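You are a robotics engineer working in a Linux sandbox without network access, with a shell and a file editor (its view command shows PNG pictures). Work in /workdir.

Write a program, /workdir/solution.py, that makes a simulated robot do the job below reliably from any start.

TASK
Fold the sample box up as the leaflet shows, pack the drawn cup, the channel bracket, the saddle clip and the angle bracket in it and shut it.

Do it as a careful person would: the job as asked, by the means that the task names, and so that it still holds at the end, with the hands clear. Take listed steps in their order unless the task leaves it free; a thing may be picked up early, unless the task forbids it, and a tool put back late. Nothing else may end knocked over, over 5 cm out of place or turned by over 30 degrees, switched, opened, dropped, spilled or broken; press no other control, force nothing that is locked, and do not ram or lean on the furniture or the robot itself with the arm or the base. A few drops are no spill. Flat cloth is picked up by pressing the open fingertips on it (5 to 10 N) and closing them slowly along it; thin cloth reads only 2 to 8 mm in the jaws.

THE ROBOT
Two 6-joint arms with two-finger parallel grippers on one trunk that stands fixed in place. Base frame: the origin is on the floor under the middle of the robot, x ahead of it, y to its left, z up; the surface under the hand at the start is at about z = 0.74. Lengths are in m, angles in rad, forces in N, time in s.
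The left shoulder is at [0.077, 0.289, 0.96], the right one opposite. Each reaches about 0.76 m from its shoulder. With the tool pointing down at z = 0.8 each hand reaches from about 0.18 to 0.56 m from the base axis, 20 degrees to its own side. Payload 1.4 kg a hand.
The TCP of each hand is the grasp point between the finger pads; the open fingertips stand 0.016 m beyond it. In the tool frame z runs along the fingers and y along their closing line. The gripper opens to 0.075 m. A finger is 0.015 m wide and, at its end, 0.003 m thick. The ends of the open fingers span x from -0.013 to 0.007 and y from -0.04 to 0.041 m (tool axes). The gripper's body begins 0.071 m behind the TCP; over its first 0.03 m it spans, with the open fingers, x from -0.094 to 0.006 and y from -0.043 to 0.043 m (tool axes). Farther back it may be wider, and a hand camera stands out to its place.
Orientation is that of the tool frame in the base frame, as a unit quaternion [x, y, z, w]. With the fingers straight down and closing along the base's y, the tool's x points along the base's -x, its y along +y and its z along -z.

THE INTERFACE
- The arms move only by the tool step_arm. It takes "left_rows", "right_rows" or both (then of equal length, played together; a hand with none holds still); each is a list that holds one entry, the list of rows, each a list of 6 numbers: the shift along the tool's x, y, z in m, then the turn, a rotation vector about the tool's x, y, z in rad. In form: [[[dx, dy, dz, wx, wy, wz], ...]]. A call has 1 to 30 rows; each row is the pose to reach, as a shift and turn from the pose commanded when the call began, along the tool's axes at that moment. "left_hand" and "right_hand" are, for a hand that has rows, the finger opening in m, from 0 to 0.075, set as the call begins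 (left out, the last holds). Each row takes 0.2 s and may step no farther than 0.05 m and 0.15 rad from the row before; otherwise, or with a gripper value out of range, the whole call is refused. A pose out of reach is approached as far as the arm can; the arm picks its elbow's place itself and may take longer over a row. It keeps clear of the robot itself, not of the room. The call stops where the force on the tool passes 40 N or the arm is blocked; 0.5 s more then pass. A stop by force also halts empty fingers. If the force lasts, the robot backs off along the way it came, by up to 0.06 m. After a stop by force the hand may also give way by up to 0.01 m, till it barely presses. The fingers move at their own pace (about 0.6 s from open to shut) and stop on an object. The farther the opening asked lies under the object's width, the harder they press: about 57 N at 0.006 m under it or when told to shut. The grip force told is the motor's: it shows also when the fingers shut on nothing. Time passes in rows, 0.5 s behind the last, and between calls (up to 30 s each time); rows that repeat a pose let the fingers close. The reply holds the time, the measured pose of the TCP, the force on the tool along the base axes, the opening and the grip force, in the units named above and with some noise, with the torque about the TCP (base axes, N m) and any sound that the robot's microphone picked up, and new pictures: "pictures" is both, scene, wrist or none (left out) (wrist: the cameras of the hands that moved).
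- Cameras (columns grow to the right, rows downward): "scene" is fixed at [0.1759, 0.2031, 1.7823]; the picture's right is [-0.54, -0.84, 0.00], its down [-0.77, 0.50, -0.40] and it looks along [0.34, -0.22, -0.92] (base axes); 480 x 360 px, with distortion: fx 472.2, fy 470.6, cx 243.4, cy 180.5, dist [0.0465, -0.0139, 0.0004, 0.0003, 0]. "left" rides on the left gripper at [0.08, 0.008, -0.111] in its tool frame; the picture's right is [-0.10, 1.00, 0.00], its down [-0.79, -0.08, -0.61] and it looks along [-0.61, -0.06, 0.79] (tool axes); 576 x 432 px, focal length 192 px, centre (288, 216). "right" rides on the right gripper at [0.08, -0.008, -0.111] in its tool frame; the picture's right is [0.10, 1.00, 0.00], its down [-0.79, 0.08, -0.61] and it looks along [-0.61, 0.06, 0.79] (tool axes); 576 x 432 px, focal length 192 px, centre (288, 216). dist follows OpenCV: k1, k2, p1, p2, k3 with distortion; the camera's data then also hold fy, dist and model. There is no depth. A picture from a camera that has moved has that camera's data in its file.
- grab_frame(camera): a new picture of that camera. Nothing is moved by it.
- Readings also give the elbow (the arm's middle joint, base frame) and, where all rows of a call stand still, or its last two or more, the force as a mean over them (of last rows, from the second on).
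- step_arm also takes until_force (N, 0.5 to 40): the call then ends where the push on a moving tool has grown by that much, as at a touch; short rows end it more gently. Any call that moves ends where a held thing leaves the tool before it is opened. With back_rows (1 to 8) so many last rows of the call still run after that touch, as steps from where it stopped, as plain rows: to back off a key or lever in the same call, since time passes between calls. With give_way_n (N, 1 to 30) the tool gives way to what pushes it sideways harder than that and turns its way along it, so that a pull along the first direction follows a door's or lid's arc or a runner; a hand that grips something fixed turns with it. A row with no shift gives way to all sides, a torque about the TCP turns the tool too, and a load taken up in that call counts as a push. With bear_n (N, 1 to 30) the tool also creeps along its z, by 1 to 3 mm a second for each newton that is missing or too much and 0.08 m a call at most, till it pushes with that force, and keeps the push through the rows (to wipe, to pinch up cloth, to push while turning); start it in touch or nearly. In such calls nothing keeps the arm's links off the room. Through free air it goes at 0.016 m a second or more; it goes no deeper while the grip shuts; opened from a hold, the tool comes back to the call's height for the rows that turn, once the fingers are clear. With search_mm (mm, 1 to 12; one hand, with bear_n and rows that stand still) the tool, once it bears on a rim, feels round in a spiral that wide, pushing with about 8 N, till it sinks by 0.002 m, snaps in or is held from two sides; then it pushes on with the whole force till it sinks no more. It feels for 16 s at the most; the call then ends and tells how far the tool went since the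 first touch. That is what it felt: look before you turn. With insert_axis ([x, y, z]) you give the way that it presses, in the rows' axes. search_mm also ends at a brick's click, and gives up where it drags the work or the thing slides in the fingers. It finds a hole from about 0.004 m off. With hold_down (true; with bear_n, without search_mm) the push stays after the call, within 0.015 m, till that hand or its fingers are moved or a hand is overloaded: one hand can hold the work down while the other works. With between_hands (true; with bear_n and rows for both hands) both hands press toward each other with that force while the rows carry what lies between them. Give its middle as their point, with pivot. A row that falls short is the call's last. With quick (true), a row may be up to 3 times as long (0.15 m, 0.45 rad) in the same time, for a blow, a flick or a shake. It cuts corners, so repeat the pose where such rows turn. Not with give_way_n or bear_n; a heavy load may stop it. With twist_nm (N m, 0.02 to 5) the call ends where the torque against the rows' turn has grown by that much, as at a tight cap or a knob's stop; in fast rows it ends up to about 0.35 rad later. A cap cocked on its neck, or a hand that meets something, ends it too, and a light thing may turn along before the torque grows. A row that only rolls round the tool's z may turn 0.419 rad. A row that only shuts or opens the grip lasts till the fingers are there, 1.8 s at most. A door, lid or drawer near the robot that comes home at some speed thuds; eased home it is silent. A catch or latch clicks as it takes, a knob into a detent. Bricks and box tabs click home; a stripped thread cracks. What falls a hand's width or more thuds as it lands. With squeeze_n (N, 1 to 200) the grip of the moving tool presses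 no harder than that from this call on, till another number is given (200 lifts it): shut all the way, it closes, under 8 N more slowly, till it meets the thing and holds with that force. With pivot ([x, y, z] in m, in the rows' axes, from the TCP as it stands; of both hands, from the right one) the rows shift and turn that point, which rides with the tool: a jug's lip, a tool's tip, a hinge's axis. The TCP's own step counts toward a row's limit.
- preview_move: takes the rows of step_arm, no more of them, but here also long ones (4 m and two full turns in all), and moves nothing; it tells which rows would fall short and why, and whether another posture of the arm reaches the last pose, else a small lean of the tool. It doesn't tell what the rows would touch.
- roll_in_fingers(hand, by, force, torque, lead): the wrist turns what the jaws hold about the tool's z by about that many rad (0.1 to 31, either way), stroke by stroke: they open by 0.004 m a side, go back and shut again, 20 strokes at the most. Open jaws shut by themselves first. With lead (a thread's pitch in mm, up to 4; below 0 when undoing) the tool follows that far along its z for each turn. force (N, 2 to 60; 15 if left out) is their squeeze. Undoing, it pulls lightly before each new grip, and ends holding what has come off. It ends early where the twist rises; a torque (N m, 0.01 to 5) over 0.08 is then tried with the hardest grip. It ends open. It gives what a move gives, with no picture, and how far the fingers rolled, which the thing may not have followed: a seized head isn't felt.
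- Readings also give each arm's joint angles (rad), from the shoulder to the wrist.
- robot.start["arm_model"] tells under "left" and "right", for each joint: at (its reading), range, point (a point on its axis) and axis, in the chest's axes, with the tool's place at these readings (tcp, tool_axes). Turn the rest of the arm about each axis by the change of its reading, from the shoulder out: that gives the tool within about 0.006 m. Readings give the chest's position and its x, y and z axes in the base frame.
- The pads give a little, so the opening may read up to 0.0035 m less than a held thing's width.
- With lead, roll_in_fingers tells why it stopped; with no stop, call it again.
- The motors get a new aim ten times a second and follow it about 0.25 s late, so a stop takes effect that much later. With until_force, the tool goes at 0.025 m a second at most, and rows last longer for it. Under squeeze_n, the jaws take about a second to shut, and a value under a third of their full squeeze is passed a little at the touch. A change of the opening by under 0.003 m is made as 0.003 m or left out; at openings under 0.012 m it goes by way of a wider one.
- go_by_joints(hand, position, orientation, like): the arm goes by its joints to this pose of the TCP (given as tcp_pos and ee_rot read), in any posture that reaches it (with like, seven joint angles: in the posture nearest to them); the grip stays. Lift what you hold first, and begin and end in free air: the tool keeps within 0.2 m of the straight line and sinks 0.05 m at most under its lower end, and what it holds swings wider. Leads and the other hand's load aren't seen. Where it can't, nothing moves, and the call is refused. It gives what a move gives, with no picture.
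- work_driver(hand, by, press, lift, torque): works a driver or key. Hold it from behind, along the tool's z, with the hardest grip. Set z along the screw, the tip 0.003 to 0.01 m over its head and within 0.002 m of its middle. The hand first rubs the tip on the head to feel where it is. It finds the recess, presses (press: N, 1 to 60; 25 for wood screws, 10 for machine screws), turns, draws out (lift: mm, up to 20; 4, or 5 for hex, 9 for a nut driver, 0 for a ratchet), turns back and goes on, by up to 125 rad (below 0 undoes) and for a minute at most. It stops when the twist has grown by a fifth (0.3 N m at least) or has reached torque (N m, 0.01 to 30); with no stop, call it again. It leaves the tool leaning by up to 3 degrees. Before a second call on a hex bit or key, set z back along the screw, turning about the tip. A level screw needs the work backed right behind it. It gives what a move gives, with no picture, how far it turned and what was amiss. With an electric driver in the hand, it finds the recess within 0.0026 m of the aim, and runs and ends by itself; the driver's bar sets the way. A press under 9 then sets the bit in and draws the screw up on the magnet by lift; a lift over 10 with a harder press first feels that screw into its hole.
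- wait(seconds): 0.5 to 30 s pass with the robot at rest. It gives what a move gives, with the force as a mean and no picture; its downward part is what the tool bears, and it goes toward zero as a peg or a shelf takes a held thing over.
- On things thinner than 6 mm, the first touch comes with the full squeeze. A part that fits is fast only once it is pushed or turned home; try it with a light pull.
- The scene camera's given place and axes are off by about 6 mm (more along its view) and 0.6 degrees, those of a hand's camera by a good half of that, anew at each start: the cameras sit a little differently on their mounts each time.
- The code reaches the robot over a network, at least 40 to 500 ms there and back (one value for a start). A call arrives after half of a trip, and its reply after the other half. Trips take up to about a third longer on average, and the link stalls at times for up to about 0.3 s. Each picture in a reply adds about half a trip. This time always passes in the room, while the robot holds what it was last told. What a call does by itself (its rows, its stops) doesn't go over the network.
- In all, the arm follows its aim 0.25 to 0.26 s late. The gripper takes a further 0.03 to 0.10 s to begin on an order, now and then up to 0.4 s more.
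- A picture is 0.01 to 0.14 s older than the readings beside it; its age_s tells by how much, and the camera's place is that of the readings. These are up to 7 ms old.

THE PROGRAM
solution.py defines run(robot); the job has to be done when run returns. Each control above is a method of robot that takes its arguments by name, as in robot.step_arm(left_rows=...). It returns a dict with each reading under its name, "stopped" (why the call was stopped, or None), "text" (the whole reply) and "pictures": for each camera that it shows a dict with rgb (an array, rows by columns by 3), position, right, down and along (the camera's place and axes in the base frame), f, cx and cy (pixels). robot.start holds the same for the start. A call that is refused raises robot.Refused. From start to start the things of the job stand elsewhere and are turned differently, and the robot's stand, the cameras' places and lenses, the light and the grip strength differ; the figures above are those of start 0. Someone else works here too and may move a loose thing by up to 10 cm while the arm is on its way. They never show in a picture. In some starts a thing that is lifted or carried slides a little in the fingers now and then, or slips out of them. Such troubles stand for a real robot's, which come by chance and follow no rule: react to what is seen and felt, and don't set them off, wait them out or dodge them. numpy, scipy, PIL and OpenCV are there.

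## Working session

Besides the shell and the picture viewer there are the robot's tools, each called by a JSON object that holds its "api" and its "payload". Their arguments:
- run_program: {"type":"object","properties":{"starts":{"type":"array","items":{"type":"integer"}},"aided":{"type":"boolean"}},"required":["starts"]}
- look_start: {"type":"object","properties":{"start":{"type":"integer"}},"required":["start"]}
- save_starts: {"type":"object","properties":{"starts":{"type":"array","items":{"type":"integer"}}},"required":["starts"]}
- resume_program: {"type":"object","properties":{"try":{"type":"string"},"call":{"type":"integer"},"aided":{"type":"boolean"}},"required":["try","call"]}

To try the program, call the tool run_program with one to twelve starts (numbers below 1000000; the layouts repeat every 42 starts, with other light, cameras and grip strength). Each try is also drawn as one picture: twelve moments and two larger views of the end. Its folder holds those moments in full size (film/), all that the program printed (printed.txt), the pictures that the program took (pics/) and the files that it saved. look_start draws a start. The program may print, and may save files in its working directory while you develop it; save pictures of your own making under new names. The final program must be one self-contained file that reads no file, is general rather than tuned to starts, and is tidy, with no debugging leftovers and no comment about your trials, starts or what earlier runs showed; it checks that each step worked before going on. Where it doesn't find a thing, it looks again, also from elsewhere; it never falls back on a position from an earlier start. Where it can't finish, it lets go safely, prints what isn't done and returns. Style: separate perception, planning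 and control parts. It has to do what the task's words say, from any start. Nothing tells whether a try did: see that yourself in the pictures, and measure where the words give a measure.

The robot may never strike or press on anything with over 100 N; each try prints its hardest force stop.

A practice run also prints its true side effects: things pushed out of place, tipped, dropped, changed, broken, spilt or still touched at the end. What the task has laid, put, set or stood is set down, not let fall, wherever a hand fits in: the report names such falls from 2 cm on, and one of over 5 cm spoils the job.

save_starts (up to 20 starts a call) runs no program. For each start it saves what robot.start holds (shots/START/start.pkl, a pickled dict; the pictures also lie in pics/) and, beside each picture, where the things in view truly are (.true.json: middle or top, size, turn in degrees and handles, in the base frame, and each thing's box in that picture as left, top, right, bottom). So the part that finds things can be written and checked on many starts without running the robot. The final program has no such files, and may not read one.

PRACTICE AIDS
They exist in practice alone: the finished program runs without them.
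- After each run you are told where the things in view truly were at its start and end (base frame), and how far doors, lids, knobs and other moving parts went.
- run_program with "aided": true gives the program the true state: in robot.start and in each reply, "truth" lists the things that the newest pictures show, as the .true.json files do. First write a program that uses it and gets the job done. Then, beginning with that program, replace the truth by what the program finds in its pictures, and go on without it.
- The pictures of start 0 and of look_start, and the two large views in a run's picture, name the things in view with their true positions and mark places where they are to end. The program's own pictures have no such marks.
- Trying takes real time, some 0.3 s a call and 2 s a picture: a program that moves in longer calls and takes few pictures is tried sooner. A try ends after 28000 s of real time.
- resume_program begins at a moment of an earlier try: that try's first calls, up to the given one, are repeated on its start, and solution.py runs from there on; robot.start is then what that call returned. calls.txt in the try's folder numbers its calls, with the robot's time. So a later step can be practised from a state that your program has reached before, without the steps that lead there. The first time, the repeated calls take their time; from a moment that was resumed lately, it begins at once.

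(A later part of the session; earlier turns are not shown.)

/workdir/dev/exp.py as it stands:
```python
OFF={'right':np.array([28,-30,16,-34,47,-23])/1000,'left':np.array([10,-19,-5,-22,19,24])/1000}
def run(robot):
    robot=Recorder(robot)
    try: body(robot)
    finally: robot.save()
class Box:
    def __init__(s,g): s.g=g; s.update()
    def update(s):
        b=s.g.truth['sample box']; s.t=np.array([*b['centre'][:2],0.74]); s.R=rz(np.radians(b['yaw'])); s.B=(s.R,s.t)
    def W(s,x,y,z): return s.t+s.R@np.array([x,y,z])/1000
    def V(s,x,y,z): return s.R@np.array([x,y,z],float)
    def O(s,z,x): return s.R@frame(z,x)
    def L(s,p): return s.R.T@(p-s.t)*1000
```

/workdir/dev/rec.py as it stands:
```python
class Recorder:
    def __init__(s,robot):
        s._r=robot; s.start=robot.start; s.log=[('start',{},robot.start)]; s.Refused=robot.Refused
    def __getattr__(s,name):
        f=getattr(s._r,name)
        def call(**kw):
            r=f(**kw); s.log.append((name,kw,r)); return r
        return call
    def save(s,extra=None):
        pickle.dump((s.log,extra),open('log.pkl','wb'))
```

```bash
cd /workdir && ls && ls dev && cat mk.sh && cat dev/base.py && cat dev/rig.py
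```

```text
dev
mk.sh
pics
runs
shots
solution.py
start0
tmp
base.py
body.py
clear.py
dry.py
e1.py
e2.py
e3.py
e4.py
e5.py
e6.py
e7.py
exp.py
model.py
ops.py
rec.py
rig.py
sheet.py
truth.py
vis0.py
cd /workdir; cat dev/base.py dev/rec.py dev/body.py dev/rig.py dev/exp.py dev/ops.py dev/$1.py > solution.py; python3 dev/dry.py ${2:-40} 2>&1 | uniq | head -${3:-12}
import numpy as np, cv2, time, pickle
from scipy.spatial.transform import Rotation as Rot
np.set_printoptions(precision=4,suppress=True,linewidth=170)
def unit(v):
    v=np.asarray(v,float); return v/np.linalg.norm(v)
def rv(v): return Rot.from_rotvec(v).as_matrix()
def logr(R): return Rot.from_matrix(R).as_rotvec()
def frame(z,x):
    z=unit(z); x=np.asarray(x,float); x=unit(x-z*(x@z)); return np.column_stack([x,np.cross(z,x),z])
VERB=False
DOWN=frame([0,0,-1],[-1,0,0])
class Rig:
    def __init__(s,robot):
        s.r=robot; s.last=robot.start; s.cmd={h:s.pose(h) for h in ('left','right')}
    def pose(s,h): return np.array(s.last[h+'_tcp_pos']),Rot.from_quat(s.last[h+'_ee_rot']).as_matrix()
    def rows(s,h,p,R,n):
        p0,R0=s.cmd[h]; d=R0.T@(p-p0); w=logr(R0.T@R)
        return [[*(d*(i+1)/n),*(w*(i+1)/n)] for i in range(n)]
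    def go(s,goals,speed=0.04,hands={},hold=1,**kw):
        n=1
        for h,(p,R) in goals.items():
            p0,R0=s.cmd[h]
            n=max(n,int(np.ceil(np.linalg.norm(p-p0)/speed)),int(np.ceil(np.linalg.norm(logr(R0.T@R))/0.14)))
        a={}
        for h,(p,R) in goals.items():
            r=s.rows(h,np.array(p,float),R,n); r+= [r[-1]]*hold
            a[h+'_rows']=[[[float(x) for x in q] for q in r]]
            if h in hands: a[h+'_hand']=hands[h]
        s.last=s.r.step_arm(**a,**kw)
        for h,(p,R) in goals.items():
            s.cmd[h]=(np.array(p,float),R)
            pm,Rm=s.pose(h)
            if VERB: print(h,"t",s.last['clock'],'err',(pm-p)*1000,np.degrees(logr(Rm@R.T)),'F',s.last[h+'_ft_force'],s.last['stopped'])
        return s.last
LO=np.array([-2.583,-1.536,0.035,-1.536,0.035,-2.059]);HI=np.array([3.019,2.059,3.054,1.536,3.107,2.059])
SIDE={'left':1,'right':-1}
def rz(a): c,s=np.cos(a),np.sin(a); return np.array([[c,-s,0],[s,c,0],[0,0,1]])
def ry(a): c,s=np.cos(a),np.sin(a); return np.array([[c,0,s],[0,1,0],[-s,0,c]])
def rx(a): c,s=np.cos(a),np.sin(a); return np.array([[1,0,0],[0,c,-s],[0,s,c]])
L1=0.264;L2=np.hypot(0.245,0.06);A2=np.arctan2(0.06,0.245)
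def fk(h,q):
    s=SIDE[h]; R=rz(-s*q[0]); p=np.array([0.06,0.3*s,0.96])+R@[0.02,0,0]; pts=[p]
    R=R@ry(q[1]); p=p+R@[0,0,L1]; pts.append(p)
    R=R@ry(q[2]-np.pi/2); p=p+R@[0.245,0,0.06]; pts.append(p)
    R=R@ry(q[3]-np.pi/2); p=p+R@[0,0,-0.074]; pts.append(p)
    R=R@rx(s*(q[4]-np.pi/2))@rz(s*q[5])@DOWN
    return p+R@[0.044,0,0.1663],R,pts
def ik(h,p,R):
    s=SIDE[h]; W=p-R@[0.044,0,0.1663]-[0.06,0.3*s,0.96]
    yaw=np.arctan2(W[1],W[0]); M=rz(-yaw)@R@DOWN.T
    b=np.arcsin(np.clip(-M[1,2],-1,1)); pitch=np.arctan2(M[0,2],M[2,2]); roll=np.arctan2(M[1,0],M[1,1])
    r=np.hypot(W[0],W[1])-0.02+0.074*np.sin(pitch); z=W[2]+0.074*np.cos(pitch)
    d=np.hypot(r,z); reach=L1+L2-d
    c=np.clip((d*d-L1*L1-L2*L2)/(2*L1*L2),-1,1); e=np.arccos(c)
    q1=np.arctan2(r,z)-np.arctan2(L2*np.sin(e),L1+L2*c); q2=e+A2
    q=np.array([-s*yaw,q1,q2,pitch+np.pi-q1-q2,s*b+np.pi/2,s*roll])
    return q,reach,min((q-LO).min(),(HI-q).min())
def project(c,P):
    d=np.asarray(P)-c['position']; z=d@c['along']; x=d@c['right']/z; y=d@c['down']/z
    if c.get('dist') is not None:
        k1,k2,p1,p2,k3=c['dist']; r=x*x+y*y; g=1+k1*r+k2*r*r+k3*r**3
        x,y=x*g+2*p1*x*y+p2*(r+2*x*x),y*g+p1*(r+2*y*y)+2*p2*x*y
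    return np.stack([c['cx']+c['f']*x,c['cy']+c.get('fy',c['f'])*y],-1)
def jac(h,q,point=np.zeros(3)):
    p,R,_=fk(h,q); J=np.zeros((6,6))
    for j in range(6):
        p2,R2,_=fk(h,q+1e-5*np.eye(6)[j]); J[:3,j]=(p2+R2@point-p-R@point)/1e-5; J[3:,j]=logr(R2@R.T)/1e-5
    return J
DRY = False
LAG = np.array([0.004, 0.013, 0.010, 0.009, 0.008, 0.007])
FLEX = np.array([0.0, 0.0016, 0.003, 0.004, 0.0, 0.0])
KP = np.array([80.0, 80, 80, 10, 10, 10])
TIP = np.array([0.0, 0.0, 0.016])
def weight_torque(h, q):
    def energy(q):
        p, R, j = fk(h, q)
        return 9.81 * (0.735 * j[0][2] + 1.225 * j[1][2] + 0.725 * j[2][2] + 0.635 * j[3][2] + 0.7 * (p + R @ [-0.04, 0, -0.09])[2])
    u = energy(q)
    return np.array([0, *[(u - energy(q + 1e-4 * e)) / 1e-4 for e in np.eye(6)[1:4]], 0, 0])
class Rig:
    def __init__(s, robot, offsets):
        s.r = robot; s.last = robot.start; s.off = offsets; s.pt = {h: TIP for h in SIDE}
        s.cmd = {h: s.read(h) for h in SIDE}; s.goal = {h: (*s.tip(h), np.zeros(3)) for h in SIDE}
        s.dir = {h: np.zeros(6) for h in SIDE}; s.qgoal = {h: s.joints(h) for h in SIDE}; s.trim = {h: np.zeros(6) for h in SIDE}
        s.truth = {}; s.trace = []; s.label = ''; s.gap = {h: s.last[h + '_finger_gap'] for h in SIDE}; s.note(s.last)
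    def read(s, h): return np.array(s.last[h + '_tcp_pos']), Rot.from_quat(s.last[h + '_ee_rot']).as_matrix()
    def joints(s, h): return np.delete(s.last[h + '_joint angles'], 2)
    def error(s, h, q): return s.off[h] + FLEX * weight_torque(h, q)
    def tip(s, h):
        q = s.joints(h); p, R, _ = fk(h, q + s.error(h, q))
        return p + s.read(h)[0] - fk(h, q)[0] + R @ s.pt[h], R
    def point(s, h, pt):
        p, R, F = s.goal[h]; pt = np.asarray(pt, float); s.goal[h] = (p + R @ (pt - s.pt[h]), R, F); s.pt[h] = pt
    def want(s, h, p, R):
        q, reach, margin = ik(h, p - R @ s.pt[h], R)
        if reach < 0.002 or margin < 0.0: print('!! reach', h, p, round(reach, 3), round(margin, 2), q)
        return q - s.error(h, q)
    def path(s, h, way, step, turn):
        p0, R0, F0 = s.goal[h]; out = []
        for p, R, *F in way:
            p = np.asarray(p, float); w = logr(R0.T @ R); F = np.asarray(F[0], float) if F else np.zeros(3)
            n = max(1, int(np.ceil(max(np.linalg.norm(p - p0) / step, np.linalg.norm(w) / turn, np.linalg.norm(F - F0) / 3) - 1e-6)))
            out += [(p0 + (p - p0) * k / n, R0 @ rv(w * k / n), F0 + (F - F0) * k / n) for k in range(1, n + 1)]
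            p0, R0, F0 = p, R, F
        return out
    def move(s, ways, step=0.035, turn=0.11, gaps={}, hold=0, **kw):
        paths = {h: s.path(h, w, step, turn) for h, w in ways.items()}
        n = max(map(len, paths.values())) + hold
        cmds = {}; qs = {h: [s.qgoal[h]] * n for h in SIDE}
        for h, P in paths.items():
            cmds[h] = []; qs[h] = []
            for p, R, F in P + [P[-1]] * (n - len(P)):
                q = s.want(h, p, R)
                s.dir[h] = np.clip(s.dir[h] + (q - s.qgoal[h]) / 0.003, -1, 1); s.qgoal[h] = q; qs[h].append(q)
                cmds[h].append(fk(h, q + LAG * s.dir[h] + s.trim[h] + (jac(h, q, s.pt[h])[:3].T @ F / KP if F.any() else 0))[:2])
            s.goal[h] = P[-1]
        s.gap.update(gaps)
        fine = {h: [] for h in cmds}; prev = dict(s.cmd)
        for i in range(n):
            k = max(int(max(np.linalg.norm(C[i][0] - prev[h][0]) / 0.048, np.linalg.norm(logr(prev[h][1].T @ C[i][1])) / 0.14)) + 1 for h, C in cmds.items())
            if k > 2: print('!! jump', k, i)
            for h, C in cmds.items():
                (p0, R0), (p, R) = prev[h], C[i]; prev[h] = C[i]
                fine[h] += [(p0 + (p - p0) * j / k, R0 @ rv(logr(R0.T @ R) * j / k)) for j in range(1, k + 1)]
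        cmds = fine
        BB = [[arm_balls(h, qs[h][i], s.gap[h]) for h in SIDE] for i in range(n)]
        if DRY: s.trace += [({h: BB[i][j] for j, h in enumerate(SIDE) if h in ways}, s.label) for i in range(n)]
        d = [balls_apart(*b) for b in BB]; sh = min(shelf_gap(x[6:]) for b in BB for x in b)
        if min(d) < 0.03 or sh < 0.02: DRY and print('!! near', np.argmin(d), n, round(min(d), 3), 'shelf', round(sh, 3))
        pics = kw.pop('pictures', None)
        n = len(next(iter(cmds.values())))
        for i in range(0, n, 30):
            a = dict(kw)
            for h, C in cmds.items():
                p0, R0 = s.cmd[h]
                a[h + '_rows'] = [[[float(v) for v in (*(R0.T @ (p - p0)), *logr(R0.T @ R))] for p, R in C[i:i + 30]]]
                s.cmd[h] = C[i:i + 30][-1]
                if h in gaps and i == 0: a[h + '_hand'] = gaps[h]
            if pics and i + 30 >= n: a['pictures'] = pics
            s.last = s.r.step_arm(**a); s.note(s.last)
            if s.last['stopped']:
                print('STOP', s.last['stopped'])
                for h in cmds: s.cmd[h] = s.read(h); s.goal[h] = (*s.tip(h), np.zeros(3)); s.qgoal[h] = s.joints(h)
                if 'near' in s.last['stopped'] or 'reach' in s.last['stopped']: raise SystemError('stopped')
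                break
        return s.last
    def settle(s, h, tol=0.0012, tries=3):
        for _ in range(tries):
            if np.linalg.norm(s.tip(h)[0] - s.goal[h][0]) < tol: break
            e = s.qgoal[h] - s.joints(h); big = abs(e) > 0.0012
            flip = big & (e * s.dir[h] < 0)
            s.trim[h] = s.trim[h] + np.where(big & ~flip & (abs(s.dir[h]) > 0.9), e, 0)
            s.dir[h] = np.where(big, np.sign(e), s.dir[h])
            s.move({h: [s.goal[h]]})
        s.trim[h] = s.trim[h] * 0.5
    def lack(s, h, axes=np.eye(3)):
        """Force along the given axes that would bring the tip to its goal."""
        J = jac(h, s.joints(h), s.pt[h])[:3]; C = J / KP @ J.T; D = np.atleast_2d(axes)
        return np.linalg.solve(D @ C @ D.T, D @ (s.goal[h][0] - s.tip(h)[0]))
    def note(s, r):
        s.seen = {}
        for l in r['text'].split('\n'):
            if (':' not in l and l != 'taken') or 'reach' in l or 'sound' in l or 'hear' in l: print('   >', l[:150])
        for t in r.get('truth', []) or []:
            s.truth[t['name']] = t; s.seen[t['name']] = t
    def show(s, h, label='', box=None):
        p, R = s.tip(h); d = (p - s.goal[h][0]) * 1000
        if box is not None: d = box[0].T @ d; p = box[0].T @ (p - box[1])
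        old = getattr(s, 'told', {}); s.told = old
        short = {''.join(w[0] for w in k[11:].split()): round(t['now']) for k, t in s.seen.items() if 'now' in t and abs(t['now'] - old.get(k, 0)) > 1.4 and not old.update({k: t['now']})}
        short = ' '.join(f'{k}={v}' for k, v in sorted(short.items()))
        b = s.seen.get('sample box')
        bs = (*b['centre'], b['yaw'], b['tilt']) if b else getattr(s, 'bs', None)
        f = lambda v: ','.join(f'{x:.0f}' for x in v)
        print(label, h[0], f"t{s.last['clock']:.0f}", 'tip', f(p * 1000), 'err', f(d), 'gap', round(s.last[h + '_finger_gap'] * 1000, 1), round(s.last[h + '_grasp_force']), short or '', bs if bs != getattr(s, 'bs', None) else ''); s.bs = bs
```

```bash
cd /workdir && cat dev/exp.py dev/ops.py dev/e7.py
```

```text
OFF={'right':np.array([28,-30,16,-34,47,-23])/1000,'left':np.array([10,-19,-5,-22,19,24])/1000}
def run(robot):
    robot=Recorder(robot)
    try: body(robot)
    finally: robot.save()
class Box:
    def __init__(s,g): s.g=g; s.update()
    def update(s):
        b=s.g.truth['sample box']; s.t=np.array([*b['centre'][:2],0.74]); s.R=rz(np.radians(b['yaw'])); s.B=(s.R,s.t)
    def W(s,x,y,z): return s.t+s.R@np.array([x,y,z])/1000
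    def V(s,x,y,z): return s.R@np.array([x,y,z],float)
    def O(s,z,x): return s.R@frame(z,x)
    def L(s,p): return s.R.T@(p-s.t)*1000
UP=np.array([0,0,1.]); rad=np.radians
class Crease:
    def __init__(s,b,org,e,a,L,lean=0,name=''):
        s.b=b; s.org=np.array([*org,1.5]); s.e0=np.array([*e,0.]); s.a0=np.array([*a,0.]); s.L=L; s.lean=rad(lean); s.name=name
    @property
    def e(s): return s.b.V(*s.e0)
    @property
    def a(s): return s.b.V(*s.a0)
    def dir(s,th): return s.e*np.cos(rad(th))+UP*np.sin(rad(th))
    def at(s,r,th=0,z=0): return s.b.W(*s.org)+(s.dir(th)*r+UP*z)/1000
    def R(s,tilt): return frame(-s.dir(90+tilt)*np.cos(s.lean)-s.a*np.sin(s.lean),s.a)
    def finger(s,gap,outer): return np.array([0.004*min(1,s.lean/0.15),np.sign(s.R(0)[:,1]@s.e)*(1 if outer else -1)*gap/2,0.016])
def hinge(g,n,d=0): return d if DRY else g.truth['sample box '+n]['now']
def dwell(g,t):
    if t: g.last=g.r.wait(seconds=t)
def stroke(g,h,c,a1,inner=-16,press=24,squeeze=16,wait=0):
    gap=min(0.075,(c.L-inner+7)/1000); N=-UP*press; a0=-2
    g.point(h,c.finger(gap,False))
    g.move({h:[(c.at(inner,0,25),c.R(a0))]},gaps={h:gap})
    g.move({h:[(c.at(inner,0,5),c.R(a0))]},step=0.008);g.settle(h)
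    P=c.at(inner,0,1.5)
    g.move({h:[(P,c.R(a0)),(P,c.R(a0),N)]},step=0.008,hold=1)
    g.move({h:[(P,c.R(a0),N)]},gaps={h:0.02},squeeze_n=squeeze,hold=4)
    g.pt[h]=c.finger(gap-0.007 if DRY else g.last[h+'_finger_gap'],False); g.gap[h]=gap-0.007
    g.move({h:[(P,c.R(a1),N)]},turn=0.05,hold=int(wait*5),pictures='wrist' if V else None);V and g.show(h,f'a{a1}',c.b.B)
    g.move({h:[(P,c.R(a1)),(c.at(inner,0,8),c.R(a1))]},gaps={h:gap},hold=1,pictures='wrist');g.show(h,f'open',c.b.B); c.b.update()
def hold(g,h,P,R,N=25):
    g.point(h,[0.,0,0.016])
    g.move({h:[(P+UP*0.08,R)]},gaps={h:0.0},squeeze_n=200)
    g.move({h:[(P+UP*0.012,R)]})
    g.move({h:[(P,R),(P,R,-UP*N)]},step=0.008,hold=1)
def unhold(g,h,up=0.08):
    P,R,_=g.goal[h]; g.move({h:[(P,R),(P+UP*up,R)]})
V=False
def push_over(g,h,c,th0,top=150,tilt=0,wait=6):
    gap=0.07; R=c.R(tilt); g.point(h,c.finger(gap,True))
    g.move({h:[(c.at(c.L+6,0,15+c.L*np.sin(rad(th0))),R)]},gaps={h:gap},squeeze_n=200)
    z0=2.5; hh=min(14,c.L*np.sin(rad(th0))-z0-1.5)
    def tip(th): return (c.at(c.L,th,-hh) if th<90 else c.at(c.L-max(hh,10),th))+c.dir(th-90)*0.0015
    g.move({h:[(tip(th0)+c.e*0.006,R)]},step=0.01);g.settle(h)
    t=0;n=0
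    ths=[th0,*range(int(th0)+10,top-8,12),top,top,top]
    for i,th in enumerate(ths):
        if th<60: n=np.interp(th,[30,60],[8,4])
        if th>=60: hh=max(hh,10)
        if i: t=t+(2.5 if i<2 else 0.5 if i<4 else 0.)
        g.move({h:[(tip(th),R,c.dir(th+90)*t-c.dir(th)*n)]},step=0.006,pictures='wrist' if V and i%2 else None)
        if V and i%2: g.show(h,f'th{th:.0f} t{t:.1f} n{n:.1f}',c.b.B)
        if th<55: t+=0.8*g.lack(h,c.dir(th+90))[0]*(i>0)
        else: d=0.8*g.lack(h,[c.dir(th+90),-c.dir(th)]); t+=d[0]; n+=d[1]
        t=np.clip(t,0,14); n=np.clip(n,-8,10)
    dwell(g,wait)
    g.move({h:[g.goal[h]]},pictures='wrist');g.show(h,f'top t{t:.1f} n{n:.1f}',c.b.B)
    g.move({h:[(tip(th)+c.dir(th-90)*0.006,R) for th in range(top,65,-12)]},step=0.012)
    g.move({h:[(c.at(20,0,75),R)]},pictures='wrist');g.show(h,'released',c.b.B); c.b.update()
def ear(g,h,b,sx,sy,side,flip,top=148,wait=5,phi0=0):
    c=Crease(b,(sx*86.6,sy*78.2),(sx,0),(0,sy),51)
    def pose(phi,side=88,z=0):
        d=c.a*np.cos(rad(phi))+c.dir(side+90)*np.sin(rad(phi))
        return c.at(30+z,side)+d*(0.035 if flip>0 else 0.028),frame(-c.dir(side),d*flip)
    g.point(h,TIP)
    g.move({h:[pose(phi0,side,40)]},gaps={h:0.03},squeeze_n=200)
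    g.move({h:[pose(phi0,side)]},step=0.015)
    g.move({h:[pose(phi0,side)]},gaps={h:0.0},hold=2,pictures='wrist' if V else None);V and g.show(h,'pinch',b.B)
    g.move({h:[pose(p) for p in np.linspace(phi0,top,21)]},turn=0.14,pictures='wrist' if V else None);V and g.show(h,'round',b.B)
    dwell(g,wait)
    g.move({h:[pose(p) for p in np.linspace(top,95,8)]},turn=0.14)
    g.move({h:[pose(95)]},gaps={h:0.024},hold=1)
    g.move({h:[pose(95,88,45)]},pictures='wrist');g.show(h,'off',b.B); b.update()
def chain(c,al,be,d): return c.at(51,al)+(6.8*c.dir(al+be/2)+d*c.dir(al+be)+1.5*c.dir(al+be-90))/1000
def lift_front(g,h,c,al0,be0,stages,wait=3,tilt=-10):
    gap=0.06; R=c.R(tilt); g.point(h,c.finger(gap,True)); u=c.dir(90+tilt)
    e0=chain(c,al0,be0,46.6); hh=min(0.014,(e0[2]-0.7415)/u[2])
    def tip(al,be): return chain(c,al,be,46.6)-u*hh if al+be<90+tilt else chain(c,al,be,46.6-hh*1000)
    g.move({h:[(e0+c.e*0.012+UP*0.025,R)]},gaps={h:gap},squeeze_n=200)
    g.move({h:[(tip(al0,be0)+c.e*0.007,R)]},step=0.01);g.settle(h)
    t=0;n=0;way=[(al0,be0)]
    for a,b_ in stages:
        a0,b0=way[-1]; k=int(np.ceil(max(abs(a+b_-a0-b0),1)/16)); way+=[(a0+(a-a0)*i/k,b0+(b_-b0)*i/k) for i in range(1,k+1)]
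    for i,(al,be) in enumerate(way+way[-1:]):
        ps=al+be; r=unit(chain(c,al,be,46.6)-c.at(0)) if ps<45 else c.dir(ps); T=np.cross(np.cross(c.e,UP),r)
        if ps<45: n=4.5
        if i==1: t+=1.2
        g.move({h:[(tip(al,be),R,T*t-r*n)]},step=0.006,pictures='wrist' if V else None);V and g.show(h,f'{al:.0f} {be:.0f} t{t:.1f} n{n:.1f}',c.b.B)
        if ps<45: t+=0.8*g.lack(h,T)[0]*(i>0)
        else: d=0.8*g.lack(h,[T,-r]); t+=d[0]; n+=d[1]
        t=np.clip(t,0,9); n=np.clip(n,-6,8)
    dwell(g,wait)
    al,be=way[-1]; back=[(al*k,be*k) for k in np.linspace(1,0.45,6)]
    g.move({h:[(tip(a,b_)+c.dir(a+b_-90)*0.008,R) for a,b_ in back]},step=0.015)
    g.move({h:[(g.goal[h][0]+UP*0.04+c.e*0.02,R)]},pictures='wrist');g.show(h,'released',c.b.B)
def roll_over(g,h,c,al0,be0):
    g.point(h,c.finger(0.047,False)); d=28
    p=chain(c,al0,be0,d)+c.dir(al0+be0-90)*0.015
    g.move({h:[(p+UP*0.03,c.R(-12)),(p,c.R(-12))]},gaps={h:0.045},squeeze_n=200,step=0.015)
    F=np.zeros(3); prev=al0+be0; ax=np.cross(c.e,UP)
    for al,be,tilt,gap in [(al0,be0,-12,45),((al0+90)/2,be0+10,-12,45),(90,max(be0+20,75),-12,45),(90,95,-8,45),(90,110,0,42),(90,125,0,34),(90,140,0,27),(90,155,0,20),(90,170,0,13)]:
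        F=rv(ax*rad(al+be-prev))@F; prev=al+be
        g.pt[h]=c.finger(gap/1000+0.002,False)
        g.move({h:[(chain(c,al,be,d),c.R(tilt),F)]},gaps={h:gap/1000},step=0.008,pictures='wrist');g.show(h,f'{al:.0f} {be:.0f} F{F@c.e:.1f},{F[2]:.1f}',c.b.B)
        D=np.array([c.e,UP]); F=F+0.7*g.lack(h,D)@D; F*=min(1,10/max(np.linalg.norm(F),1e-6))
    g.point(h,TIP); P=c.at(-3.4,0,24)
    g.move({h:[(P,c.R(0))]},gaps={h:0.0},squeeze_n=30,hold=6,pictures='wrist');g.show(h,'pinch',c.b.B)
    g.move({h:[(P,c.R(0),-UP*8)]},hold=3,pictures='wrist');g.show(h,'down',c.b.B)
    g.move({h:[(P,c.R(0))]},gaps={h:0.03},hold=1)
    g.move({h:[(P+UP*0.07,c.R(0))]},pictures='wrist');g.show(h,'off',c.b.B)
def drag(g,b,t1,y1):
    RO={'left':frame([0.1,-0.3,-1],[-1,0,0]),'right':frame([0.1,0.3,-1],[-1,0,0])}
    at={'left':np.array([0,0.2,0.003]),'right':np.array([0,-0.05,0.003])}
    g.move({h:[(b.t+b.R@at[h]+[0,0,.04],RO[h])] for h in SIDE},gaps={h:0.0 for h in SIDE})
    g.move({h:[(b.t+b.R@at[h],RO[h]),(b.t+b.R@at[h],RO[h],[0,0,-4])] for h in SIDE},step=0.01,hold=1)
    P0={h:b.t+b.R@at[h] for h in SIDE}; d={h:t1+rz(y1)@at[h]-P0[h] for h in SIDE}
    g.move({h:[(P0[h],RO[h],unit(d[h])*2-UP*4),(P0[h]+d[h]*1.3,RO[h],unit(d[h])*2-UP*4),(P0[h]+d[h]*1.3,RO[h]),(P0[h]+d[h]*1.3+UP*0.08,RO[h])] for h in SIDE},step=0.02,pictures='wrist');g.show('left','dragged')
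    if DRY: g.truth['sample box']['centre']=t1; g.truth['sample box']['yaw']=y1
    b.update()
def body(robot):
    global V,G
    g=G=Rig(robot,OFF); b=Box(g); W,O=b.W,b.O; h='right'
    drag(g,b,np.array([0.385,-0.05,0.74]),0)
    if HOLD: hold(g,'left',W(*HOLD[0],3),O(*HOLD[1:]))
    for sx,n in ((1,'right side'),(-1,'left side')):
        g.label='side%d'%sx
        c=Crease(b,(sx*86.6,-55),(sx,0),(0,-1),51,lean=10)
        g.point(h,TIP); g.move({h:[(c.at(20,0,75),c.R(0))]})
        stroke(g,h,c,15,wait=2);stroke(g,h,c,24,wait=2)
        push_over(g,h,c,max(10,hinge(g,n,15)))
    V=True
    for sx,n in ((-1,'left side'),(1,'right side')):
        g.label='ear%d'%sx
        ear(g,h,b,sx,-1,hinge(g,n,85),sx,phi0=15 if sx<0 else 0)
    g.label='front'
    c=Crease(b,(-12,-139.4),(0,-1),(-1,0),46.6)
    g.point(h,TIP); g.move({h:[(c.at(10,0,75),c.R(0))]})
    V=False;stroke(g,h,c,24,inner=-20,wait=2,squeeze=11);stroke(g,h,c,30,inner=-20,wait=2,squeeze=11);V=True
    g.move({h:[(c.at(-20,0,50),c.R(0))]})
    c=Crease(b,(-5,-81.6),(0,-1),(-1,0),51); now=lambda a,b:(hinge(g,'front wall',a),hinge(g,'inner wall',b/2)+hinge(g,'wall top',b/2))
    lift_front(g,h,c,*now(0,8),[(35,35)])
    lift_front(g,h,c,*now(15,12),[(60,35),(90,45),(90,115)])
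    roll_over(g,h,c,*now(55,55))
    if HOLD: unhold(g,'left')
    g.move({h:[g.goal[h]]},pictures='both')
HOLD=((-13,42),[0.27,-0.85,-1],[-1,0.13,0])
```

```bash
cd /workdir && cat dev/model.py dev/body.py dev/rec.py dev/dry.py dev/sheet.py dev/clear.py
```

```text
TABLE = 0.74
HALF = 0.0015
def _mm(*pts): return np.array(pts, float) / 1000
def _panels():
    """name: (parent, pivot, axis, outline), all in the flat blank."""
    def wide(*half): return _mm(*half, *[(-x, y) for x, y in half[::-1]])
    P = {'base': (None, None, None, wide((86.6, -81.6), (86.6, 81.6))),
         'front': ('base', (0, -81.6), (-1, 0), wide((86.6, -132.6), (86.6, -81.6))),
         'rim': ('front', (0, -132.6), (-1, 0), wide((83.4, -139.4), (83.4, -132.6))),
         'inner': ('rim', (0, -139.4), (-1, 0), wide((80.3, -186.0), (83.3, -139.4))),
         'back': ('base', (0, 81.6), (1, 0), wide((86.6, 81.6), (86.6, 132.7))),
         'lid': ('back', (0, 132.7), (1, 0), wide((82.1, 132.7), (82.1, 285.7))),
         'flap': ('lid', (0, 285.7), (1, 0), wide((77, 285.7), (65, 328.5)))}
    for tag, s in (('L', -1), ('R', 1)):
        def half(*pts): return _mm(*[(s * x, y) for x, y in pts][::s])
        P['side' + tag] = ('base', (s * 86.6, 0), (0, -s), half((86.6, -78.2), (137.6, -78.2), (137.6, 78.2), (86.6, 78.2)))
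        P['fear' + tag] = ('side' + tag, (0, -78.2), (-1, 0), half((89.6, -136.5), (125.5, -136.5), (135.5, -117), (135.5, -78.2), (89.6, -78.2)))
        P['bear' + tag] = ('side' + tag, (0, 78.2), (1, 0), half((89.6, 78.2), (135.5, 78.2), (135.5, 116), (125.5, 135.5), (89.6, 135.5)))
        P['wing' + tag] = ('lid', (s * 82.1, 0), (0, -s), half((82.1, 139.5), (90, 140.5), (100, 147), (110, 159), (125, 186), (125, 263), (82.1, 279.5)))
    return P
PANELS = _panels()
HINGES = [n for n in PANELS if n != 'base']
def panel_frames(angles):
    """Rotation and shift that take each panel from the flat blank to the folded box."""
    F = {'base': (np.eye(3), np.zeros(3))}
    for n in HINGES:
        parent, pivot, axis, _ = PANELS[n]
        R0, t0 = F[parent]
        a = angles.get(n, 0.0)
        r = rx(a * axis[0]) if axis[0] else ry(a * axis[1])
        c = np.array([*pivot, 0]) / 1000
        F[n] = (R0 @ r, t0 + R0 @ (c - r @ c))
    return F
def _samples(step=0.004):
    pts, nrm, own = [], [], []
    for i, (n, (_, _, _, poly)) in enumerate(PANELS.items()):
        for a, b in zip(poly, np.roll(poly, -1, 0)):
            L = np.linalg.norm(b - a); k = max(1, int(L / step)); d = (b - a) / L
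            for t in (np.arange(k) + 0.5) / k:
                p = a + (b - a) * t
                if n == 'inner' and p[1] < -0.185 and 0.031 < abs(p[0]) < 0.064: p = p - [0, 0.0033]
                pts.append([*p, 0]); nrm.append([d[1], -d[0], 0]); own.append(i)
    return np.array(pts), np.array(nrm), np.array(own)
EDGE_P, EDGE_N, EDGE_OWN = _samples()
def first_hit(F, eye, rays):
    """Depth (in ray lengths) and index of the nearest panel along each ray."""
    depth = np.full(len(rays), np.inf); which = np.full(len(rays), -1)
    for i, (n, (_, _, _, poly)) in enumerate(PANELS.items()):
        R, t = F[n]; e = R.T @ (eye - t); r = rays @ R
        d = np.roll(poly, -1, 0) - poly; out = np.c_[d[:, 1], -d[:, 0], 0 * d[:, 0]]
        N = np.vstack([out, [[0, 0, 1], [0, 0, -1]]]); off = np.r_[(out[:, :2] * poly).sum(1), HALF, HALF]
        den = r @ N.T; s = (off - N @ e) / np.where(abs(den) < 1e-12, 1e-12, den)
        near = np.where(den < 0, s, -np.inf).max(1); far = np.where(den >= 0, s, np.inf).min(1)
        hit = (near < far) & (near > 0) & (near < depth)
        depth[hit] = near[hit]; which[hit] = i
    return depth, which
def outline_points(angles, eye):
    """Outline points of the panels that an eye (box frame) sees: flat place, owner, outward way, and whether card lies behind."""
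    F = panel_frames(angles)
    Rs = np.array([F[n][0] for n in PANELS])[EDGE_OWN]; ts = np.array([F[n][1] for n in PANELS])[EDGE_OWN]
    view = np.einsum('nji,nj->ni', Rs, eye - ts) - EDGE_P
    rim_seen = (view * EDGE_N).sum(1) > 0
    flat = EDGE_P.copy(); flat[:, 2] = HALF * np.sign(view[:, 2]) * np.where(rim_seen, -1, 1)
    P = np.einsum('nij,nj->ni', Rs, flat) + ts
    along = np.cross([0, 0, 1], EDGE_N); out = np.cross(along, view); out /= np.linalg.norm(out, axis=1)[:, None]
    out *= np.sign(((flat - (EDGE_P - 0.01 * EDGE_N)) * out).sum(1))[:, None]
    out = np.einsum('nij,nj->ni', Rs, out); along = np.einsum('nij,nj->ni', Rs, along)
    dist = np.linalg.norm(view, axis=1)
    d_in, w_in = first_hit(F, eye, P - 0.0006 * out - eye)
    d_out, w_out = first_hit(F, eye, P + 0.0015 * out - eye)
    d_far, w_far = first_hit(F, eye, P + 0.005 * out - eye)
    seen = (w_in == EDGE_OWN) & ((d_out - 1) * dist > 0.008)
    free = (w_out < 0) & (w_far < 0)
    keep = seen & (free | ((w_out >= 0) & (w_far >= 0)))
    return dict(flat=flat[keep], own=EDGE_OWN[keep], P=P[keep], out=out[keep], along=along[keep], free=free[keep], rim=rim_seen[keep])
def _line(a, b, n, r): return [(*p, r) for p in np.linspace(a, b, n)]
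def hand_balls(gap):
    """Spheres (x, y, z, radius) that cover the gripper and its camera, in the tool frame with the fingertips as origin."""
    B = _line((-0.044, 0, -0.182), (-0.044, 0, -0.11), 4, 0.032)
    B += _line((-0.005, 0, -0.138), (0.065, 0, -0.135), 5, 0.01) + [(0.09, 0, -0.133, 0.024)]
    B += [(x, y, -0.09, 0.018) for x in (-0.08, -0.056, -0.032, -0.008) for y in (-0.03, 0, 0.03)]
    for s in (-1, 1):
        y = lambda d: s * (gap / 2 + d)
        B += [(-0.002, y(0.0015), -0.002, 0.0025), (0.003, y(0.0015), -0.002, 0.0025), (0.002, y(0.002), -0.01, 0.004), (-0.007, y(0.002), -0.01, 0.004),
              (0.0, y(0.003), -0.02, 0.006), (-0.013, y(0.003), -0.02, 0.006), (-0.002, y(0.006), -0.035, 0.008), (-0.015, y(0.006), -0.035, 0.008), (-0.026, y(0.004), -0.035, 0.007),
              (-0.004, y(0.009), -0.052, 0.011), (-0.023, y(0.009), -0.052, 0.011), (-0.042, y(0.007), -0.052, 0.009),
              (-0.007, y(0.014), -0.071, 0.015), (-0.032, y(0.014), -0.071, 0.015), (-0.057, y(0.012), -0.071, 0.013), (-0.08, y(0.01), -0.076, 0.012)]
    return np.array(B)
def arm_balls(h, q, gap):
    """Spheres that cover a whole arm, in the base frame: forearm, wrist, then the hand."""
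    p, R, (shoulder, elbow, wrist, cross) = fk(h, q)
    Rf = rz(-SIDE[h] * q[0]) @ ry(q[1] + q[2] - np.pi / 2); Rw = Rf @ ry(q[3] - np.pi / 2)
    B = _line(shoulder, elbow, 5, 0.045) + _line(elbow + Rf @ [0.02, 0, 0.06], wrist, 7, 0.04)
    B += _line(wrist + Rw @ [0, -0.012, 0], wrist + Rw @ [0, 0.012, 0], 2, 0.04) + _line(wrist + Rw @ [0.045, 0, -0.03], cross + Rw @ [0.062, 0, 0], 3, 0.036)
    H = hand_balls(gap); H[:, :3] = p + (H[:, :3] + TIP) @ R.T
    return np.vstack([B, H])
def balls_apart(A, B):
    return (np.linalg.norm(A[:, None, :3] - B[None, :, :3], axis=2) - A[:, None, 3] - B[None, :, 3]).min()
def shelf_gap(B):
    d = np.maximum(np.abs(B[:, :3] - [0.03, 0, 0.868]) - [0.13, 0.48, 0.025], 0)
    return (np.linalg.norm(d, axis=1) - B[:, 3]).min()
class Recorder:
    def __init__(s,robot):
        s._r=robot; s.start=robot.start; s.log=[('start',{},robot.start)]; s.Refused=robot.Refused
    def __getattr__(s,name):
        f=getattr(s._r,name)
        def call(**kw):
            r=f(**kw); s.log.append((name,kw,r)); return r
        return call
    def save(s,extra=None):
        pickle.dump((s.log,extra),open('log.pkl','wb'))
"""Kinematic stand-in for the robot: checks reach and clearance of a script."""
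import sys
exec(open('solution.py').read()); exec(open('dev/truth.py').read())
class Fake:
    class Refused(Exception): pass
    def __init__(s,n):
        s.start=start(n); s.start['truth']=list(truth(n).values()); s.r=dict(s.start); s.r['text']='a: b'; s.r['truth']=[]
    def step_arm(s,**k):
        r=dict(s.r)
        for h in SIDE:
            if h+'_rows' in k:
                p=np.array(r[h+'_tcp_pos']);R=Rot.from_quat(r[h+'_ee_rot']).as_matrix();rows=np.array(k[h+'_rows'][0]);d=rows[-1]
                prev=np.vstack([np.zeros(6),rows[:-1]])
                assert np.linalg.norm(rows[:,:3]-prev[:,:3],axis=1).max()<=0.05
                p=p+R@d[:3];R=R@rv(d[3:]);r[h+'_tcp_pos']=p;r[h+'_ee_rot']=Rot.from_matrix(R).as_quat();r[h+'_joint angles']=np.insert(ik(h,p,R)[0],2,0)
                if h+'_hand' in k: r[h+'_finger_gap']=k[h+'_hand']
        s.r=r;return r
    def wait(s,**k): return s.r
    def grab_frame(s,**k): return s.r
import os; os.chdir('tmp'); F=Fake(int(sys.argv[1])); os.chdir('..'); 
DRY=True
Rig.show=lambda s,h,label='',box=None: print(label,end=' ')
os.chdir('tmp'); run(F)
import sys,pickle,numpy as np,cv2,glob
"""sheet.py run cam [crop x0,y0,x1,y1|-] scale ncol idx..."""
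run=glob.glob(f'/workdir/runs/{sys.argv[1]}*')[0]; cam=sys.argv[2]; crop=None if sys.argv[3]=='-' else [int(v) for v in sys.argv[3].split(',')]; sc=float(sys.argv[4]); n=int(sys.argv[5])
log,_=pickle.load(open(run+'/log.pkl','rb'))
P=[(i,c,r['pictures'][c]['rgb']) for i,(nm,k,r) in enumerate(log) for c in cam.split(',') if i and c in (r.get('pictures') or {})]
print([(j,p[0]) for j,p in enumerate(P)] if len(P)<30 else len(P))
idx=[int(a) for a in sys.argv[6:]] or range(len(P)); ims=[]
for j in idx:
    i,c,im=P[j]
    if crop: im=im[crop[1]:crop[3],crop[0]:crop[2]]
    im=(255*(im/255)**0.8).astype('uint8')
    im=cv2.resize(im,None,fx=sc,fy=sc,interpolation=cv2.INTER_CUBIC if sc>1 else cv2.INTER_AREA); cv2.putText(im,f'{j}:{i}{c[0]}',(3,14),0,.5,(255,255,0)); ims.append(im)
h=max(i.shape[0] for i in ims);w=max(i.shape[1] for i in ims)
W=np.zeros((h*((len(ims)+n-1)//n),w*n,3),np.uint8)
for k,i in enumerate(ims): W[h*(k//n):h*(k//n)+i.shape[0],w*(k%n):w*(k%n)+i.shape[1]]=i
cv2.imwrite('/workdir/tmp/a.png',W[...,::-1])
def panel_gap(B,angles,Rb,tb,skip=()):
    """Least distance from spheres to the panels."""
    F=panel_frames({k:np.radians(v) for k,v in angles.items()}); best=(9,None)
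    X=(B[:,:3]-tb-[0,0,0.0015])@Rb
    for n,(_,_,_,poly) in PANELS.items():
        if n in skip: continue
        R,t=F[n]; x=(X-t)@R; a=poly; d=np.roll(poly,-1,0)-poly
        w=x[:,None,:2]-a; u=np.clip((w*d).sum(2)/(d*d).sum(1),0,1); e=np.linalg.norm(w-u[...,None]*d,axis=2).min(1)
        inside=((d[:,0]*w[...,1]-d[:,1]*w[...,0])>=0).all(1)
        dist=(np.hypot(np.where(inside,0,e),np.maximum(abs(x[:,2])-HALF,0))-B[:,3]).min()
        if dist<best[0]: best=(dist,n)
    return best
```

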